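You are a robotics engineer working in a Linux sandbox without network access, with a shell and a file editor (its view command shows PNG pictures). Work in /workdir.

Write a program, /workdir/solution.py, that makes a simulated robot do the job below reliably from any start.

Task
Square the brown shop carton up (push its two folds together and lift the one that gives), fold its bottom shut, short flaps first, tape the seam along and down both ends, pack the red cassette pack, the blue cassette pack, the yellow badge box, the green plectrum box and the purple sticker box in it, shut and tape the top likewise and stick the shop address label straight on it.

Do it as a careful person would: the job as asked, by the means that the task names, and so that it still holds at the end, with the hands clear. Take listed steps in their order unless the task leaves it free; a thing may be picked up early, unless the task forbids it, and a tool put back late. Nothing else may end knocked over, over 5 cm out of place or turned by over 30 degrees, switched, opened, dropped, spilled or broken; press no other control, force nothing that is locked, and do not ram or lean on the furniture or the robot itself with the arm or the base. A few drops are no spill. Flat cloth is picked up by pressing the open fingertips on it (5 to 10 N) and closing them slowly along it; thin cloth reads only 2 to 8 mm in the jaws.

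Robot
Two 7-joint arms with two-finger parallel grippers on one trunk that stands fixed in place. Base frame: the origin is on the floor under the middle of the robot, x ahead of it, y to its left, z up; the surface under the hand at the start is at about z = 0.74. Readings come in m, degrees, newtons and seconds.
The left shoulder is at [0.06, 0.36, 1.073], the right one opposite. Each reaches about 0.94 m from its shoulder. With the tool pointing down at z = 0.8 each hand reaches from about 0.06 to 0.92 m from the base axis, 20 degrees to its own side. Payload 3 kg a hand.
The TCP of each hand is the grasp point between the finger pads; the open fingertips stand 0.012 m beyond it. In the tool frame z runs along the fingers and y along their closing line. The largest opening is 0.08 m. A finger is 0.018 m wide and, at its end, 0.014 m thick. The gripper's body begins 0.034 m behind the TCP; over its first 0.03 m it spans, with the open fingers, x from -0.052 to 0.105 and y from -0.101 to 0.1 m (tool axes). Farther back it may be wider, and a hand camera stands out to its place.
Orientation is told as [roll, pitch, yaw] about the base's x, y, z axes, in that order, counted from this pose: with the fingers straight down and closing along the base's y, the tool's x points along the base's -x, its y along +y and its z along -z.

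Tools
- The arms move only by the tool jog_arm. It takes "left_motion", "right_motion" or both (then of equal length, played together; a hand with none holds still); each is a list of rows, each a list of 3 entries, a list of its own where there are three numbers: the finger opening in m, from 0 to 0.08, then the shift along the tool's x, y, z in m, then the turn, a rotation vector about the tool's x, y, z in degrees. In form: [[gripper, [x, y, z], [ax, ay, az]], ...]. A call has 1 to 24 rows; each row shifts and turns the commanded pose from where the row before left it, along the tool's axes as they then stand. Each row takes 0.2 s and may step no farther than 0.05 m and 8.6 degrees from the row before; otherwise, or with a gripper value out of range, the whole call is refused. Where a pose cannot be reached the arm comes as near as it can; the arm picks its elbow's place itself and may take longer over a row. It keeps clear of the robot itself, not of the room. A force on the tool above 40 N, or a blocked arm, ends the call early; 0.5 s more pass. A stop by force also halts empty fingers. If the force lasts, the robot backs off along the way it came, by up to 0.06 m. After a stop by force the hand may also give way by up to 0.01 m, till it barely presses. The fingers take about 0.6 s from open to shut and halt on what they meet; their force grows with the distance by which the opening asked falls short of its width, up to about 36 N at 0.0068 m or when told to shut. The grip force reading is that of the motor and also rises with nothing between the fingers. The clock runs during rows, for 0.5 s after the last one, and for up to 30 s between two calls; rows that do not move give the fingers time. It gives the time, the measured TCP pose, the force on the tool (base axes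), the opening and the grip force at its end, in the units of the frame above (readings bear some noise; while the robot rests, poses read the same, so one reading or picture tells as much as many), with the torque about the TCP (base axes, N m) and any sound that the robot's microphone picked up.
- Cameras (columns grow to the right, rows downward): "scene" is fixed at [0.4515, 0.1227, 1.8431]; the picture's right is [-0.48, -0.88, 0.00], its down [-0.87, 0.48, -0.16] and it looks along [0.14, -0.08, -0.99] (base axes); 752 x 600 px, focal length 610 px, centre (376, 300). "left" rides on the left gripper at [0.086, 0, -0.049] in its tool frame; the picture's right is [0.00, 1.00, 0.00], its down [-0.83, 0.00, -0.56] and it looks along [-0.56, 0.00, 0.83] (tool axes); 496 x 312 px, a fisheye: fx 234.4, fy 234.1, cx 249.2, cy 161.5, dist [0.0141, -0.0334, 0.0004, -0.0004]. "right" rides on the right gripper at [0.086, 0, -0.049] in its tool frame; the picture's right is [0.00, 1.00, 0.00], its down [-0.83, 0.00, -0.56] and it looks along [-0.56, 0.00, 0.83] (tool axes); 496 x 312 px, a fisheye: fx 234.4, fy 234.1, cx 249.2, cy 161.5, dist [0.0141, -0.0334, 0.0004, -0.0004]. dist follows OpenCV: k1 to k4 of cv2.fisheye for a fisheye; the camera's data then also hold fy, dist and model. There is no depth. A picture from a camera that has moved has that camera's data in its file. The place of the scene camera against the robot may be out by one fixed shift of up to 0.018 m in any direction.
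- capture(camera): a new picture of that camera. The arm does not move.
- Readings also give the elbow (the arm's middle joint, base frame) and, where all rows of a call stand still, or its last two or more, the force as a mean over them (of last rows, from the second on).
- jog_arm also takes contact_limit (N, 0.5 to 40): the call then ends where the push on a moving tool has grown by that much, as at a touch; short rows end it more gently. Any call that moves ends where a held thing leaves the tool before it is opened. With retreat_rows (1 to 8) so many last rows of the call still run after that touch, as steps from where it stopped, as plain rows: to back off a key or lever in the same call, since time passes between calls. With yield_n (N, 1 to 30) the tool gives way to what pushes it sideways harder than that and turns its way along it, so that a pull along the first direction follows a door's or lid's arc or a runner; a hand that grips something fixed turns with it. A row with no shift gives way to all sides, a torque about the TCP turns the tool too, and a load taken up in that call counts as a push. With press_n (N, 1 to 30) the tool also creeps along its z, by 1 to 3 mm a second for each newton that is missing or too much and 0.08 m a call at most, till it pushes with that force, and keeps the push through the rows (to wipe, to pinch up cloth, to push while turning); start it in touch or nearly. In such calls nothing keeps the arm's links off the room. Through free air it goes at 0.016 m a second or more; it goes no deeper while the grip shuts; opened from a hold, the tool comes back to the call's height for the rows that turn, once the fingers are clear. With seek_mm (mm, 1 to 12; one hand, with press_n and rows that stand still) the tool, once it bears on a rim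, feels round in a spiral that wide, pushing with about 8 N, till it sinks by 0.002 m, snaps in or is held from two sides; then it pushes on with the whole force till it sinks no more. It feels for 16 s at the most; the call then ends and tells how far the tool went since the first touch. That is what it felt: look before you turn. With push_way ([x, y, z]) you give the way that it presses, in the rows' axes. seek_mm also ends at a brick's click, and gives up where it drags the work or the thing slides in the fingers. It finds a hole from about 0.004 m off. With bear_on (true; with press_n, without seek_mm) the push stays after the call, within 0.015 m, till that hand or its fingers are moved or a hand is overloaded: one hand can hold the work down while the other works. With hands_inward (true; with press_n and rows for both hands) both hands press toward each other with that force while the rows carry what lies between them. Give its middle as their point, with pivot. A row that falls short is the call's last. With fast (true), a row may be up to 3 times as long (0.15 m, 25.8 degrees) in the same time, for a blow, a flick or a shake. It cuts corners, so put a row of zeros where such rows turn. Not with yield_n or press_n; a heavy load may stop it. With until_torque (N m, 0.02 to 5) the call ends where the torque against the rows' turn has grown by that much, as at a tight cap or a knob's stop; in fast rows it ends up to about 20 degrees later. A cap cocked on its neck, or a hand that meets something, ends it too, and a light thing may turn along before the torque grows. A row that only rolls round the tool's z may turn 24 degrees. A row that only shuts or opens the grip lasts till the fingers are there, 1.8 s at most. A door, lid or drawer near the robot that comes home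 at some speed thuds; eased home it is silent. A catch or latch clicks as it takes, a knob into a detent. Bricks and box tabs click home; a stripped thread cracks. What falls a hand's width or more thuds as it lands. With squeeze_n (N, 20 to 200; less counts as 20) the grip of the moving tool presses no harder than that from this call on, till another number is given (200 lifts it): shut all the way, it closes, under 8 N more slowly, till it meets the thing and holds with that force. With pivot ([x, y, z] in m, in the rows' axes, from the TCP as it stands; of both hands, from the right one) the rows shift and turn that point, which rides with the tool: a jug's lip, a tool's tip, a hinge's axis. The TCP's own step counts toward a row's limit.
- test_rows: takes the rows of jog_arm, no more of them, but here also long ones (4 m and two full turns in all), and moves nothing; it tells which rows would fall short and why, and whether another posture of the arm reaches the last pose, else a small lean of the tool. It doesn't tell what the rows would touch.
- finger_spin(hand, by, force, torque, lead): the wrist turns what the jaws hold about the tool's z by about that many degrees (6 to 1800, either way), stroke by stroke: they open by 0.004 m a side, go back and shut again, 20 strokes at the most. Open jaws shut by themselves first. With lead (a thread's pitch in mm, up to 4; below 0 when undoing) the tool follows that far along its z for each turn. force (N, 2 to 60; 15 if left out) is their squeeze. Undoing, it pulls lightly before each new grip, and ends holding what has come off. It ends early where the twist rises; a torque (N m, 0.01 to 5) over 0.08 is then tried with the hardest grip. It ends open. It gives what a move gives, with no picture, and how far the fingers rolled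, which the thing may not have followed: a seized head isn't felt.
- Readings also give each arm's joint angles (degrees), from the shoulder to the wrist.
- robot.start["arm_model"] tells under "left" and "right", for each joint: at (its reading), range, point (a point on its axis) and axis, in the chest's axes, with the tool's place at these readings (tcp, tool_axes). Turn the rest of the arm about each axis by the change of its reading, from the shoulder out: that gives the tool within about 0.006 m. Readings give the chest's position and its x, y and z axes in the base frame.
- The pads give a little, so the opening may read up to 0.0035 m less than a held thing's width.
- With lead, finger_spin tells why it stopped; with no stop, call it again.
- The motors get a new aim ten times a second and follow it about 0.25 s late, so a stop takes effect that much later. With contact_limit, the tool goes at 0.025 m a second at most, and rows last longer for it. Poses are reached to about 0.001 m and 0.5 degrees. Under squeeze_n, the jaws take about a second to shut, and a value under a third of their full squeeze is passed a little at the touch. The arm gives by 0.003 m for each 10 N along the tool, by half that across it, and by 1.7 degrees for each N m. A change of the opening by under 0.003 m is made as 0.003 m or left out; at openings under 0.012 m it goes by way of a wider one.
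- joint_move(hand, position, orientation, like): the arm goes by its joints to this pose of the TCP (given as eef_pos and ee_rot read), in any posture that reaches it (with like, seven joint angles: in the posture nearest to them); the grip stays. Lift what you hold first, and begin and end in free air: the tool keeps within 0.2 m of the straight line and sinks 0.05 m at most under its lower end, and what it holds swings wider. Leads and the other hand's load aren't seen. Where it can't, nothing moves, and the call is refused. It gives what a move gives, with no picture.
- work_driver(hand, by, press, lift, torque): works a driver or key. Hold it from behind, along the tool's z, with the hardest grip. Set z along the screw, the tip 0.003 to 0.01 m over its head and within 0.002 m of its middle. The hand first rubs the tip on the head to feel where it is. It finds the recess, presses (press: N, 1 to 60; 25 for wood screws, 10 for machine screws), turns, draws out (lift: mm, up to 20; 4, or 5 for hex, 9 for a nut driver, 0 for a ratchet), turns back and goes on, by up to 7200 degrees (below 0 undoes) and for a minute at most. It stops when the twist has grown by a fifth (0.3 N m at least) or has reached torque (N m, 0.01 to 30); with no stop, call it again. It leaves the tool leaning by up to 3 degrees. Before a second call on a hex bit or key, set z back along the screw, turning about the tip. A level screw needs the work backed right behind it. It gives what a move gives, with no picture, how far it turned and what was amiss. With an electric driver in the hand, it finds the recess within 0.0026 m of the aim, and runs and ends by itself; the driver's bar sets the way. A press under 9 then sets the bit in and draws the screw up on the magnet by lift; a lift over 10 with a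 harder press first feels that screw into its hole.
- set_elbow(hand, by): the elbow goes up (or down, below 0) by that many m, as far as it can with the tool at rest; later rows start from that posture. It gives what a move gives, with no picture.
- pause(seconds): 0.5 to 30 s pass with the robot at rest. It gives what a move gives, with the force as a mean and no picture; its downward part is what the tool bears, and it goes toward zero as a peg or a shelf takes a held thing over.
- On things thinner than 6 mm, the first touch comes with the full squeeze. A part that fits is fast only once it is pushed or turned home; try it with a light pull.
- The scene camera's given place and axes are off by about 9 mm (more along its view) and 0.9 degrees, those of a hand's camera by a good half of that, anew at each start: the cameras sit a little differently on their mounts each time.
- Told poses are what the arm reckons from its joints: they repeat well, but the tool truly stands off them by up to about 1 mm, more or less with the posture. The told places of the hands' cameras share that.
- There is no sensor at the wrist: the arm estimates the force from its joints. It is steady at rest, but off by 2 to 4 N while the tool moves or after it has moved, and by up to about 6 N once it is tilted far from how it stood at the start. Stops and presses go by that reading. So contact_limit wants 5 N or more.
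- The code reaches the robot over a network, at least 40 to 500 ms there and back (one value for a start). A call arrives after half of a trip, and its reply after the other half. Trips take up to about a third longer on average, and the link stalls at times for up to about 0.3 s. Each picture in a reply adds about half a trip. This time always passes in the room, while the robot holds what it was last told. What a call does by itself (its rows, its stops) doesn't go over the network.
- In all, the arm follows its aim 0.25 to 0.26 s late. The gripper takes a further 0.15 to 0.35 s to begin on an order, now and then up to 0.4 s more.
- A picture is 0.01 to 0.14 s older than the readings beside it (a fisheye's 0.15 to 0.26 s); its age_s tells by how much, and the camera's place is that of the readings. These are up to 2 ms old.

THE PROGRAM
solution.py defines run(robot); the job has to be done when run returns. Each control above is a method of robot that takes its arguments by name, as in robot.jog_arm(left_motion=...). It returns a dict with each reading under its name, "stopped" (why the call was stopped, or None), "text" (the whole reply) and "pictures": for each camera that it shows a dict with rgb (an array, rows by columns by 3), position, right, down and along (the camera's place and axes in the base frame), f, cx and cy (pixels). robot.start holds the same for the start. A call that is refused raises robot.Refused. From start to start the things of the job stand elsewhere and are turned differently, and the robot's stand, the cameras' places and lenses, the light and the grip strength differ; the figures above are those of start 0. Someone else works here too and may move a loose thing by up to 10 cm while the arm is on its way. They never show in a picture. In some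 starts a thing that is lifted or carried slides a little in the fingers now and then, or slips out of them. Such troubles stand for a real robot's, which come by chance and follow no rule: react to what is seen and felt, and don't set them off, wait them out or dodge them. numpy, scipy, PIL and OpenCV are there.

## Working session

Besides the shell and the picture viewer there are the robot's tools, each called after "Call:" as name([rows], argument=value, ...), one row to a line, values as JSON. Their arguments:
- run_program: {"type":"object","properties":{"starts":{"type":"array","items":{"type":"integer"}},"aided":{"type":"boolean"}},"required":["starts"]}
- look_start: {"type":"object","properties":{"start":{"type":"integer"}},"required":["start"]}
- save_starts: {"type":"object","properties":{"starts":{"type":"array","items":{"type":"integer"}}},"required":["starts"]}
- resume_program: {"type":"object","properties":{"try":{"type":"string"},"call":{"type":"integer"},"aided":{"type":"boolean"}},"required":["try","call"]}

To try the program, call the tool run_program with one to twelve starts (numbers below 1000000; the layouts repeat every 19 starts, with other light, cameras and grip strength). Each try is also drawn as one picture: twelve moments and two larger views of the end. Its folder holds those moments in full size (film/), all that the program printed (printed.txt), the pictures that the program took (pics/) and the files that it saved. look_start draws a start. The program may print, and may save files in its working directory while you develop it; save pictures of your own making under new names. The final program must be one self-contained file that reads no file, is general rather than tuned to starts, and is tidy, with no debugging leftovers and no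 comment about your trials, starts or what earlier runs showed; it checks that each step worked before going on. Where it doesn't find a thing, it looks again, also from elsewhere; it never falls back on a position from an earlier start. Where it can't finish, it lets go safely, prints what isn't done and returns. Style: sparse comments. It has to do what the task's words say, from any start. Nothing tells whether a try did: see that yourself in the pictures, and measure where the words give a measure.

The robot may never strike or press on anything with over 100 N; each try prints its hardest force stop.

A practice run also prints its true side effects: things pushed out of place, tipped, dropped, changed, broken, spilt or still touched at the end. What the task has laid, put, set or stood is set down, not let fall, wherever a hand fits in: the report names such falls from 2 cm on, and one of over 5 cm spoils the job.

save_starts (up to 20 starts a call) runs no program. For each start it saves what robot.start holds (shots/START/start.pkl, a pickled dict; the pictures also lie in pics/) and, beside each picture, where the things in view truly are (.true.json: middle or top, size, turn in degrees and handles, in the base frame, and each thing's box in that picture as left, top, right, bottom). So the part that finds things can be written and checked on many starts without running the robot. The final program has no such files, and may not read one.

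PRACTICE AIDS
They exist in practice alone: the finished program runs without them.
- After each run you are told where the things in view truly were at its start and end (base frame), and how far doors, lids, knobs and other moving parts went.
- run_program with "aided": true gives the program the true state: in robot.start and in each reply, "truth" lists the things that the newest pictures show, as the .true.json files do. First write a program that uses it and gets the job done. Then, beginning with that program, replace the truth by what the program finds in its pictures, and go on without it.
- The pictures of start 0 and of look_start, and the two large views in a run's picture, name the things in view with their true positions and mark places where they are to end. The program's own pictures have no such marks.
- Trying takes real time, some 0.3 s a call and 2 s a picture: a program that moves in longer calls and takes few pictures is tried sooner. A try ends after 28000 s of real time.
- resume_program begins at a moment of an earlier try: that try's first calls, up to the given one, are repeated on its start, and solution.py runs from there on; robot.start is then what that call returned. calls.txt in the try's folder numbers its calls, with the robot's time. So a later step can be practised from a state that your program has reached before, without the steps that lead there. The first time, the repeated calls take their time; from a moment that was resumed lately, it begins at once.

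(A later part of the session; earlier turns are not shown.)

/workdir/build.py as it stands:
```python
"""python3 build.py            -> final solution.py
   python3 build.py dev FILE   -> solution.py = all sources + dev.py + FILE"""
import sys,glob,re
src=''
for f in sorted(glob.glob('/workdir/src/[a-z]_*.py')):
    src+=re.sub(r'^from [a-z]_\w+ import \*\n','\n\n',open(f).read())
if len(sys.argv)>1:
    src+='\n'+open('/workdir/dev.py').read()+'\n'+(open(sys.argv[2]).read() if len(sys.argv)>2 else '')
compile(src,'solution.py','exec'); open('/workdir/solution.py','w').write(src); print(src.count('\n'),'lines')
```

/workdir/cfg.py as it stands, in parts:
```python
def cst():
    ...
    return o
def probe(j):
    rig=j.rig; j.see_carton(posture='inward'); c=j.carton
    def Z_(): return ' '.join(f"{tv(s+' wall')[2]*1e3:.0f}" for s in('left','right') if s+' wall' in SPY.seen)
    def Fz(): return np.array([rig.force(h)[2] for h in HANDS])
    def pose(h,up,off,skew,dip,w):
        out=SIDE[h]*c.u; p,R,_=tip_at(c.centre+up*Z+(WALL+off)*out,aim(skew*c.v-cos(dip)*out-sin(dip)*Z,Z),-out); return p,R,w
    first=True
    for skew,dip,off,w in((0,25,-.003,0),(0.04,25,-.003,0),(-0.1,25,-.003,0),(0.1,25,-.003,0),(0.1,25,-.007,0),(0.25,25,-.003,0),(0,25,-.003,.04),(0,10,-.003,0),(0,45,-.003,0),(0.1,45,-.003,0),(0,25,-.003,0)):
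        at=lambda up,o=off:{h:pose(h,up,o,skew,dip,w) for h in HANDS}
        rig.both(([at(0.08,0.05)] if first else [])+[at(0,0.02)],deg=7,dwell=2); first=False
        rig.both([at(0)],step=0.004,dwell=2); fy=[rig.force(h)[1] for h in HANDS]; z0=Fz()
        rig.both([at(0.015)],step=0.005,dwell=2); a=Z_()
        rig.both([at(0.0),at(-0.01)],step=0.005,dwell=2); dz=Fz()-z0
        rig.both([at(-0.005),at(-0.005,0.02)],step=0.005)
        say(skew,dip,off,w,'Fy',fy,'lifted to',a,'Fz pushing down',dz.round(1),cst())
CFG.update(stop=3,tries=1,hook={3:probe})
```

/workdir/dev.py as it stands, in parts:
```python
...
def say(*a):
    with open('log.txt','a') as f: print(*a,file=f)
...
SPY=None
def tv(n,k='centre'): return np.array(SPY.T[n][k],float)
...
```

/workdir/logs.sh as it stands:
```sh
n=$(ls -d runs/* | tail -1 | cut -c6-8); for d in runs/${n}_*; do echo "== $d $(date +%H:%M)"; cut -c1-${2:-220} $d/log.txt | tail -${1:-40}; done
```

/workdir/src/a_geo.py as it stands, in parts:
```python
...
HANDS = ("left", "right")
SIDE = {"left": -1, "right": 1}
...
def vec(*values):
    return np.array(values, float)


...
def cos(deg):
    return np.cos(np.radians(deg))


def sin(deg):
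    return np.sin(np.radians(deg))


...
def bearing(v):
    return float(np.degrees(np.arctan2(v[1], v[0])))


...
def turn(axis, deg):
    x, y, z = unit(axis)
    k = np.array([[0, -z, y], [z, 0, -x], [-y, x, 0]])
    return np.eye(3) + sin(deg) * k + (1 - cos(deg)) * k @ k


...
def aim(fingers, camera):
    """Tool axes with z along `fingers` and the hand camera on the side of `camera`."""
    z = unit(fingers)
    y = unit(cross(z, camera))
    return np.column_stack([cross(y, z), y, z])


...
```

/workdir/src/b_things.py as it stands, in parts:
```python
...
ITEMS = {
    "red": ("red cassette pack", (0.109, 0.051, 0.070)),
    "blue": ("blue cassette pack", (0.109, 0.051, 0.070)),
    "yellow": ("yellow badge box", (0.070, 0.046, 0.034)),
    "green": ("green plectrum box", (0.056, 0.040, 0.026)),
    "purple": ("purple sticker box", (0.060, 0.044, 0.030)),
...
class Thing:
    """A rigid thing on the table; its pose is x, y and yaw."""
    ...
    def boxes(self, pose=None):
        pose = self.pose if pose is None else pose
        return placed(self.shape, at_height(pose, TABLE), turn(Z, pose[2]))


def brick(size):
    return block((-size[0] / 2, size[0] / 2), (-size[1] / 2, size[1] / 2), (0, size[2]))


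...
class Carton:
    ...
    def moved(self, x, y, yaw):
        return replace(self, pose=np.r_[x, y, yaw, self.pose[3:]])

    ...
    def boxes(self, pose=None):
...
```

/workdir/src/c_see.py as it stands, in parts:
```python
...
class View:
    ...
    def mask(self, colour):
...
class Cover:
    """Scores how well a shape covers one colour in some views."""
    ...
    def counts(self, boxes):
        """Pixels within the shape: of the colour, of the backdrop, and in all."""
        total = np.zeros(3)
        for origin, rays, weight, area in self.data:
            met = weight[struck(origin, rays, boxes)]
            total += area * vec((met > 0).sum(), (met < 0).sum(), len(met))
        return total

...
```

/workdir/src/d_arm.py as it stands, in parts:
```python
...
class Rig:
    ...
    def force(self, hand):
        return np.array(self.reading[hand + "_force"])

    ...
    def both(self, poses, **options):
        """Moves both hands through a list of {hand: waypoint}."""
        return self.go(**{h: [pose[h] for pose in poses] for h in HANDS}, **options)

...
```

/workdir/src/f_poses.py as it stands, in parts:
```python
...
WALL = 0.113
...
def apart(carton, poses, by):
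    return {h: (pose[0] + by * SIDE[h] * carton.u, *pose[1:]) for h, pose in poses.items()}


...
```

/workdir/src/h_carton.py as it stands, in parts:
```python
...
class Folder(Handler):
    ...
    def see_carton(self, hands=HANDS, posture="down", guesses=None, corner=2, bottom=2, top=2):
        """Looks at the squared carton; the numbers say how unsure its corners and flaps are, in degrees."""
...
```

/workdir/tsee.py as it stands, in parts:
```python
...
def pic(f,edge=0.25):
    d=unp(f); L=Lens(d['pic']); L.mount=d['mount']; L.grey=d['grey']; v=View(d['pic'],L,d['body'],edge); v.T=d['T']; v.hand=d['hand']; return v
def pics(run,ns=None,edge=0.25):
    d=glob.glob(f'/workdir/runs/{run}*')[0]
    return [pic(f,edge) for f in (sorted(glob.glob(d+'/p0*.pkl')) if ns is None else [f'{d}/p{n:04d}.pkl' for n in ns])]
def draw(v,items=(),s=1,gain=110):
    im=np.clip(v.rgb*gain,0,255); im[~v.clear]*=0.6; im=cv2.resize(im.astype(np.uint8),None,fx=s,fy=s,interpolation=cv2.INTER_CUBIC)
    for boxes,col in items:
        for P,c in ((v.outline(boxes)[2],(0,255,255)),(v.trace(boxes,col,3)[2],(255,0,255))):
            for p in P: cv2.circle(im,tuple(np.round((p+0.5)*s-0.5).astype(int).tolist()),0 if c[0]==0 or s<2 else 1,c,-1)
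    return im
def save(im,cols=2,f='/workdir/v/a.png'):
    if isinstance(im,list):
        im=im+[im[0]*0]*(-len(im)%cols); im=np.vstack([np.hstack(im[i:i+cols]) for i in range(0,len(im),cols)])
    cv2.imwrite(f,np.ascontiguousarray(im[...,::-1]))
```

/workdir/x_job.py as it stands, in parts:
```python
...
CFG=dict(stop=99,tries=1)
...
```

```bash
cd /workdir; python3 - <<'EOF'
s=open('cfg.py').read(); i=s.index('def probe')
open('cfg.py','w').write(s[:i]+'''def probe(j):
    rig=j.rig; j.see_carton(posture='inward')
    def Fz(): return np.array([rig.force(h)[2] for h in HANDS])
    first=True
    V=[(0.1,25,0),(0.2,25,0),(0.3,25,0),(0.45,25,0),(-0.25,25,0),(0,10,0),(0.1,10,0),(0.25,10,0),(0,0,0),(0.3,35,0),(0.3,25,.02),(0.2,25,0),(0.3,25,0),(0,10,0)]
    for skew,dip,w in V:
        c=j.carton
        if {'left wall','right wall'}<=SPY.seen: m=(tv('left wall')+tv('right wall'))/2; c=j.carton=c.moved(m[0],m[1],bearing(tv('right wall')-tv('left wall')))
        def pose(h,up,off,roll):
            out=SIDE[h]*c.u; R=aim(skew*c.v-cos(dip)*out-sin(dip)*Z,Z); tips=np.array([(x,y,.012) for x in(-.009,.009) for y in(-.0135-w/2,.0135+w/2)])@R.T
            p=(WALL+off)*out-tips[np.argmax(tips@-out)]; S=turn(c.u,-roll); return c.centre+(up-0.005)*Z+S@p,S@R,w
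        at=lambda up,o=-.004,roll=55:{h:pose(h,up,o,roll) for h in HANDS}
        try:
            rig.both(([at(0.08,0.05)] if first else [])+[at(0,0.02)],deg=7,dwell=2); first=False
            rig.both([at(0)],step=0.004,dwell=2); fy=[round(float(rig.force(h)[1])) for h in HANDS]; z0=Fz()
            rig.both([at(0.03)],step=0.01,dwell=1); a=cst()
            rig.both([at(0.035,roll=20)],deg=5,dwell=1); b=cst()
            rig.both([at(0.03),at(-0.006)],step=0.01,deg=5,dwell=2); dz=Fz()-z0
            rig.both([at(-0.003),at(-0.003,0.02)],step=0.006)
            say(skew,dip,w,'Fy',fy,'|',a,'|',b,'| down',dz.round(1))
        except Setback as e: say(skew,dip,w,e); rig.both([apart(c,rig.told,0.02)])
CFG.update(stop=6,tries=1,hook={6:probe})
''')
EOF
python3 build.py dev x_job.py
```

```text
2236 lines
```

Call:
resume_program(try="099_start4", call=310, aided=true)

```text
start 4: the program ran to its end; ended at 781 s after 96 calls; force stops 0; side effects: none; picture: runs/104_start4/film.png
truly, at the start (base frame, m): brown shop carton middle [0.47, -0.081, 0.742], turned -88.0 degrees; red cassette pack middle [0.516, 0.155, 0.775], turned -113.0 degrees; brown shop carton inside top [0.428, -0.083, 0.823], turned -88.0 degrees; blue cassette pack middle [0.498, 0.314, 0.775], turned 127.0 degrees; yellow badge box middle [0.755, -0.036, 0.757], turned -106.0 degrees; green plectrum box middle [0.762, 0.224, 0.753], turned 164.0 degrees; purple sticker box middle [0.728, -0.178, 0.755], turned -155.0 degrees; shop address label middle [0.645, 0.118, 0.815], turned -90.0 degrees; brown shop carton back top flap middle [0.563, -0.239, 0.751], turned to 0.0 degrees (shut 90.0, open 0.0); brown shop carton right top flap middle [0.56, -0.269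, 0.745], turned to -0.0 degrees (shut 90.0, open 0.0); brown shop carton back wall middle [0.474, -0.241, 0.751], turned to 178.0 degrees (shut 90.0, open 0.0); label feeder middle [0.671, 0.118, 0.777], turned -90.0 degrees; brown shop carton right wall middle [0.475, -0.272, 0.745], turned to 2.0 degrees (shut 90.0, open 0.0); brown shop carton front top flap middle [0.559, -0.079, 0.742], turned to 0.0 degrees (shut 90.0, open 0.0); brown shop carton left top flap middle [0.554, -0.049, 0.748], turned to 0.0 degrees (shut 90.0, open 0.0); red tape gun middle [0.636, -0.452, 0.769], turned 12.0 degrees
truly, at the end (base frame, m): brown shop carton middle [0.365, -0.045, 0.869], turned -87.0 degrees; red cassette pack middle [0.647, 0.29, 0.775], turned -180.0 degrees; brown shop carton inside top [0.447, -0.041, 0.911], turned -87.0 degrees; yellow badge box middle [0.755, -0.036, 0.757], turned -106.0 degrees; green plectrum box middle [0.771, 0.31, 0.753], turned 180.0 degrees; purple sticker box middle [0.728, -0.178, 0.755], turned -155.0 degrees; shop address label middle [0.645, 0.118, 0.815], turned -90.0 degrees; brown shop carton left wall middle [0.441, 0.071, 0.869], turned to 89.9 degrees (shut 90.0, open 0.0); brown shop carton right wall middle [0.453, -0.152, 0.869], turned to 89.9 degrees (shut 90.0, open 0.0); brown shop carton right top flap middle [0.453, -0.152, 0.784], turned to 0.0 degrees (shut 90.0, open 0.0); brown shop carton left bottom flap middle [0.443, 0.031, 0.915], turned to 87.2 degrees (shut 90.0, open 0.0); brown shop carton left top flap middle [0.441, 0.071, 0.784], turned to -0.1 degrees (shut 90.0, open 0.0); brown shop carton right bottom flap middle [0.451, -0.112, 0.915], turned to 87.2 degrees (shut 90.0, open 0.0); brown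 shop carton front bottom flap middle [0.397, -0.043, 0.943], turned to 50.8 degrees (shut 90.0, open 0.0); brown shop carton back wall middle [0.529, -0.036, 0.869], turned to 90.1 degrees (shut 90.0, open 0.0); brown shop carton back bottom flap middle [0.497, -0.038, 0.943], turned to 50.7 degrees (shut 90.0, open 0.0)
truly, parts that move: brown shop carton back top flap turns from 90 (shut) to 0 (open) degrees: 0 at the start, 0 to 2.3 on the way, 2.3 at the end; brown shop carton right top flap turns from 90 (shut) to 0 (open) degrees: -0 at the start, -0 to -0 on the way, 0 at the end; brown shop carton back wall turns from 90 (shut) to 0 (open) degrees: 178 at the start, 52.7 to 178 on the way, 90.1 at the end; brown shop carton right wall turns from 90 (shut) to 0 (open) degrees: 2 at the start, 2 to 127.3 on the way, 89.9 at the end; brown shop carton front top flap turns from 90 (shut) to 0 (open) degrees: 0 at the start, -0.9 to 1.2 on the way, 1.2 at the end; brown shop carton left top flap turns from 90 (shut) to 0 (open) degrees: 0 at the start, -0.1 to 0 on the way, -0.1 at the end; brown shop carton back bottom flap turns from 90 (shut) to 0 (open) degrees: 0 at the start, -2.3 to 90.3 on the way, 50.7 at the end; brown shop carton right bottom flap turns from 90 (shut) to 0 (open) degrees: -0 at the start, -0 to 92.3 on the way, 87.2 at the end
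```

```bash
cd /workdir; ./logs.sh 50 150
```

```text
== runs/104_start4 14:35
[6] turn it upright n310 t585 cpu1
  fit n322 m0.94 r2 0.451 -0.038 -88.1 w88 90 90 90 90 0 0 2 2 | err 2,-1,1,-0.4 88 b 88 88 52 52 t -0 0? 1? 1?
0.1 25 0 Fy [7, -6] |  l[446  72 869] w89 a180 |  l[445  72 869] w89 a180 | down [-0.4  1.6]
0.2 25 0 Fy [7, -5] |  l[446  72 898] w89 a180 |  l[442  72 902] w89 a146 | down [6.5 8.7]
0.3 25 0 Fy [6, -6] |  l[445  72 899] w89 a180 |  l[441  72 902] w89 a145 | down [9.7 8.8]
0.45 25 0 Fy [8, -6] |  l[446  72 899] w90 a180 |  l[441  72 903] w90 a145 | down [6.7 8.3]
-0.25 25 0 Fy [9, -4] |  l[445  72 898] w90 a180 |  l[443  72 902] w90 a146 | down [6.7 7.2]
0 10 0 Fy [9, -6] |  l[445  72 898] w90 a180 |  l[441  72 902] w90 a145 | down [4.5 8.1]
0.1 10 0 Fy [7, -6] |  l[445  72 898] w90 a180 |  l[441  72 902] w90 a145 | down [2.8 4.7]
0.25 10 0 Fy [5, -5] |  l[444  72 899] w90 a180 |  l[440  72 903] w90 a146 | down [8.1 6.5]
0 0 0 Fy [9, -7] |  l[443  72 899] w90 a180 |  l[439  72 902] w90 a145 | down [7.  6.4]
0.3 35 0 Fy [7, -5] |  l[442  72 898] w90 a179 |  l[440  72 903] w90 a146 | down [7.6 8.8]
0.3 25 0.02 Fy [5, -6] |  l[443  72 898] w90 a180 |  l[439  72 903] w90 a146 | down [8.9 5.3]
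0.2 25 0 Fy [7, -5] |  l[442  72 898] w90 a180 |  l[439  72 902] w90 a146 | down [6.9 7. ]
0.3 25 0 Fy [6, -6] |  l[442  72 899] w90 a180 |  l[439  72 903] w90 a146 | down [7.4 7.7]
0 10 0 Fy [10, -8] |  l[443  71 898] w90 a180 |  l[439  71 903] w90 a146 | down [5.1 9. ]
end n406 t781
```

```bash
cd /workdir
cat > /tmp/v.py <<'EOF'
import sys; sys.path.insert(0,'/workdir')
from tsee import *
V=pics('101_start0',[72,75],0.32); it=Thing(brick(ITEMS['purple'][1]),vec(0.772,0.025,19.5)); G=pics('099',[259,258][:0],0.3)
import glob; print(sorted(glob.glob('/workdir/runs/099*/p02*.pkl')))
ims=[draw(v,[(it.boxes(),'purple')]) for v in V]
m=V[1].mask('purple'); t=V[1].mask('table'); ims.append(np.dstack([m*255,t*255,m*0]).astype(np.uint8))
f=[x for x in sorted(glob.glob('/workdir/runs/099*/p02[67]*.pkl'))]; ims.append(draw(pic(f[0])))
save(ims); print(Cover([V[1]],it.boxes(),'purple',.04).counts(it.boxes()))
EOF
python3 /tmp/v.py
```

```text
['/workdir/runs/099_start4/p0215.pkl', '/workdir/runs/099_start4/p0216.pkl', '/workdir/runs/099_start4/p0221.pkl', '/workdir/runs/099_start4/p0229.pkl', '/workdir/runs/099_start4/p0248.pkl', '/workdir/runs/099_start4/p0258.pkl', '/workdir/runs/099_start4/p0266.pkl']
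[ 6250.  1650. 15375.]
```

View /workdir/v/a.png

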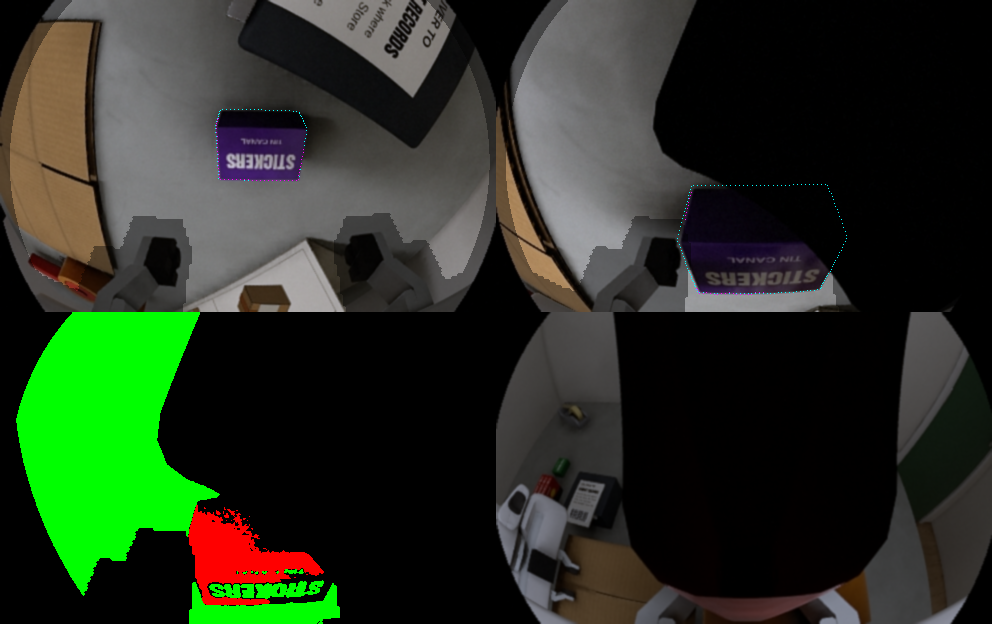

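```bash
cd /workdir; ls; wc -l src/*.py
```

```text
__pycache__
bot.py
build.py
cfg.py
dbg.py
dbg2.py
dbg3.py
dev.py
dry.py
ed.py
ex.py
fit2.py
fitself.py
kin.py
last.sh
lay.py
layouts.pkl
layouts2.pkl
lib.py
logs.sh
mklay.py
mont.py
orth.py
pics
runs
selfS.pkl
selfcol.pkl
shots
solution.py
src
start0
states
t1.py
teval.py
tsee.py
v
x_job.py
x_probe.py
x_survey.py
  163 src/a_geo.py
  116 src/b_things.py
  365 src/c_see.py
  289 src/d_arm.py
  171 src/e_world.py
  169 src/f_poses.py
  203 src/g_items.py
  260 src/h_carton.py
  159 src/i_flaps.py
  159 src/j_tape.py
   52 src/l_job.py
 2106 total
```

```bash
cd /workdir; cat src/a_geo.py src/b_things.py
```

```text
"""Squares, shuts, tapes, packs and labels the shop carton with two arms and their hand cameras."""
import itertools
import re
from dataclasses import dataclass, field, replace

import cv2
import numpy as np
from scipy.spatial.transform import Rotation

X, Y, Z = np.eye(3)
HANDS = ("left", "right")
SIDE = {"left": -1, "right": 1}
OTHER = {"left": "right", "right": "left"}
TABLE = 0.74
DOWN = np.diag([-1.0, 1.0, -1.0])


class Setback(Exception):
    """A step did not go as planned."""


# ---------------------------------------------------------------- geometry


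def vec(*values):
    return np.array(values, float)


def norm(v):
    return float(np.linalg.norm(v))


def unit(v):
    return np.asarray(v, float) / norm(v)


def cos(deg):
    return np.cos(np.radians(deg))


def sin(deg):
    return np.sin(np.radians(deg))


def wrap(deg, period=360):
    return (deg + period / 2) % period - period / 2


def heading(deg):
    return vec(cos(deg), sin(deg), 0)


def bearing(v):
    return float(np.degrees(np.arctan2(v[1], v[0])))


def cross(a, b):
    return vec(a[1] * b[2] - a[2] * b[1], a[2] * b[0] - a[0] * b[2], a[0] * b[1] - a[1] * b[0])


def turn(axis, deg):
    x, y, z = unit(axis)
    k = np.array([[0, -z, y], [z, 0, -x], [-y, x, 0]])
    return np.eye(3) + sin(deg) * k + (1 - cos(deg)) * k @ k


def rotvec(R):
    return Rotation.from_matrix(R).as_rotvec(degrees=True)


def spun(v):
    return Rotation.from_rotvec(v, degrees=True).as_matrix()


def tool(roll, pitch, yaw):
    return Rotation.from_euler("xyz", [roll, pitch, yaw], degrees=True).as_matrix() @ DOWN


def aim(fingers, camera):
    """Tool axes with z along `fingers` and the hand camera on the side of `camera`."""
    z = unit(fingers)
    y = unit(cross(z, camera))
    return np.column_stack([cross(y, z), y, z])


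def at_height(p, z):
    return vec(p[0], p[1], z)


# Every shape is an array of boxes; a box is its centre and its three half axes.
CORNERS = np.array([(1, *s) for s in itertools.product((-1, 1), repeat=3)], float)
NOTHING = np.zeros((0, 4, 3))


def block(xs, ys, zs):
    spans = np.array([xs, ys, zs], float)
    return np.vstack([spans.mean(1), np.diag(np.abs(spans[:, 1] - spans[:, 0]) / 2)])[None]


def disc(x, y, radius, zs, n=8):
    long, wide = radius * cos(90 / n) ** 0.33, radius * sin(90 / n)
    bar = block((-long, long), (-wide, wide), zs)
    return np.concatenate([placed(bar, vec(x, y, 0), turn(Z, 180 * i / n)) for i in range(n)])


def placed(boxes, p, R):
    out = boxes @ R.T
    out[:, 0] += p
    return out


def corners(boxes):
    return (CORNERS @ boxes).reshape(-1, 3)


def grown(boxes, by):
    out = boxes.copy()
    out[:, 1:] *= 1 + by / np.linalg.norm(boxes[:, 1:], axis=2, keepdims=True)
    return out


def struck(origin, rays, boxes):
    """Which rays meet any of the boxes."""
    inverse = (boxes[:, 1:] / (boxes[:, 1:] ** 2).sum(2, keepdims=True)).astype(np.float32)
    start = inverse @ (origin - boxes[:, 0]).astype(np.float32)[..., None]
    slow = 1 / (inverse @ rays.T.astype(np.float32) + 1e-9)
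    middle, half = -start * slow, np.abs(slow)
    enter, leave = (middle - half).max(1), (middle + half).min(1)
    return ((enter < leave) & (leave > 0)).any(0)


def gap(a, b):
    """The room between two shapes, by separating axes; below 0 where they overlap."""
    if not len(a) or not len(b):
        return np.inf
    a, b = np.repeat(a, len(b), 0), np.tile(b, (len(a), 1, 1))
    mixed = np.cross(a[:, 1:, None], b[:, None, 1:]).reshape(-1, 9, 3)
    axes = np.concatenate([a[:, 1:], b[:, 1:], mixed], 1)
    axes = axes + 1e-12
    axes /= np.linalg.norm(axes, axis=2, keepdims=True)
    apart = np.abs(axes @ (a[:, 0] - b[:, 0])[..., None])[..., 0]
    spans = np.concatenate([a[:, 1:], b[:, 1:]], 1).transpose(0, 2, 1)
    return float((apart - np.abs(axes @ spans).sum(2)).max(1).min())


def hand_shape(p, R, opening):
    w = opening / 2
    parts = [
        block((-0.02, 0.02), (-0.103, 0.103), (-0.11, -0.034)),
        block((-0.052, -0.02), (-0.016, 0.016), (-0.08, -0.045)),
        block((0.02, 0.105), (-0.017, 0.017), (-0.09, -0.053)),
        block((-0.044, 0.044), (-0.044, 0.044), (-0.22, -0.11)),
    ]
    for s in (-1, 1):
        parts.append(block((-0.009, 0.009), (s * w, s * (w + 0.0145)), (-0.008, 0.012)))
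        parts.append(block((-0.011, 0.011), (s * w, s * (w + 0.026)), (-0.034, -0.008)))
    return placed(np.concatenate(parts), p, R)


def limb(a, b, radius, across):
    axes = aim(b - a, across)
    half = norm(b - a) / 2
    return placed(block((-radius, radius), (-radius, radius), (-half, half)), (a + b) / 2, axes)
from a_geo import *
# ---------------------------------------------------------------- the things of the job

ITEMS = {
    "red": ("red cassette pack", (0.109, 0.051, 0.070)),
    "blue": ("blue cassette pack", (0.109, 0.051, 0.070)),
    "yellow": ("yellow badge box", (0.070, 0.046, 0.034)),
    "green": ("green plectrum box", (0.056, 0.040, 0.026)),
    "purple": ("purple sticker box", (0.060, 0.044, 0.030)),
}
CARD = 0.003
FLAP = 0.081
UPRIGHT, LYING, UPTURNED = 0, 1, 2
# The tape gun lies on its side: x runs from the handle to the roller, the origin is under the roll.
GUN_RED = np.concatenate([block((-0.1895, -0.058), (-0.037, -0.015), (0.012, 0.046)),
                          disc(0, 0, 0.0355, (0.0527, 0.0547))])
GUN_BODY = np.concatenate([block((-0.19, -0.056), (-0.039, -0.013), (0, 0.047)),
                           block((-0.056, 0.056), (-0.056, 0.056), (0, 0.058)),
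                           block((0.044, 0.118), (-0.072, -0.024), (0, 0.058))])
GUN_GRIP = vec(-0.07, -0.026, 0.029)
GUN_ROLLER = vec(0.1055, -0.0595, 0.026)
# The label sticks out of its feeder toward -x.
LABEL = block((-0.057, 0.057), (-0.038, 0.038), (0.0747, 0.0753))
FEEDER = block((-0.033, 0.085), (-0.06, 0.06), (0, 0.075))


@dataclass
class Thing:
    """A rigid thing on the table; its pose is x, y and yaw."""
    shape: np.ndarray
    pose: np.ndarray

    @property
    def foot(self):
        return at_height(self.pose, TABLE)

    @property
    def size(self):
        return 2 * np.diag(self.shape[0, 1:])

    def boxes(self, pose=None):
        pose = self.pose if pose is None else pose
        return placed(self.shape, at_height(pose, TABLE), turn(Z, pose[2]))


def brick(size):
    return block((-size[0] / 2, size[0] / 2), (-size[1] / 2, size[1] / 2), (0, size[2]))


@dataclass
class Carton:
    """Its pose is x, y, yaw, the angle of its corners, and how far each flap is folded in.

    Flaps count left, right, back, front, first at the bottom and then at the top; `roll` counts
    quarter turns away from upright.
    """
    pose: np.ndarray
    roll: int = LYING
    sealed: bool = False

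    @property
    def u(self):
        return heading(self.pose[2])

    @property
    def v(self):
        return heading(self.pose[2] + 90)

    @property
    def centre(self):
        return self.middle(self.pose)

    @property
    def flaps(self):
        """The angles of the flaps at the end that is up; writing to them changes the carton."""
        return self.pose[4:8] if self.roll == UPTURNED else self.pose[8:12]

    def moved(self, x, y, yaw):
        return replace(self, pose=np.r_[x, y, yaw, self.pose[3:]])

    def opened(self, angle, slide=0.0):
        """The lying carton with its corners at another angle; the wall on the table slides to the right."""
        shift = (slide + 0.08 * (cos(angle) - cos(self.pose[3]))) * self.u[:2]
        return replace(self, pose=np.r_[self.pose[:2] + shift, self.pose[2], angle, self.pose[4:]])

    def middle(self, pose):
        standing = 0.05 if self.sealed and self.roll == UPRIGHT else 0.128
        return at_height(pose, TABLE + (CARD + 0.08 * sin(pose[3]) if self.roll % 2 else standing))

    def boxes(self, pose=None):
        pose = self.pose if pose is None else pose
        side = vec(cos(pose[3]), -sin(pose[3]), 0)
        ends = vec(-sin(pose[3]), -cos(pose[3]), 0)
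        middles = np.array([-0.11 * X, 0.11 * X, 0.08 * side, -0.08 * side])
        along = np.array([0.08 * side, 0.08 * side, 0.11 * X, 0.11 * X])
        out = np.array([ends, -ends, -Y, Y])
        hinge = vec(0.044, 0.044, 0.048, 0.048)[:, None] * Z
        narrow = vec(0.962, 0.962, 0.973, 0.973)[:, None]
        half = CARD / 2
        parts = [np.stack([middles + half * out, along, hinge, half * out], 1)]
        for end, angles in ((-1, pose[4:8, None]), (1, pose[8:12, None])):
            rise = end * cos(angles) * Z - sin(angles) * out
            face = end * sin(angles) * Z + cos(angles) * out
            centres = middles + end * hinge + FLAP / 2 * rise + half * face
            parts.append(np.stack([centres, narrow * along, FLAP / 2 * rise, half * face], 1))
        axes = turn(Z, pose[2]) @ turn(X, -90 * self.roll)
        return placed(np.concatenate(parts), self.middle(pose), axes)


def flat_carton(x, y, yaw):
    return Carton(np.r_[x, y, yaw, 2.0, np.zeros(8)])


def open_carton(place):
    """Upright on its taped bottom, with the top flaps spread."""
    return Carton(np.r_[place, 90, [90] * 4, -66, -66, -57, -57], UPRIGHT, True)
```

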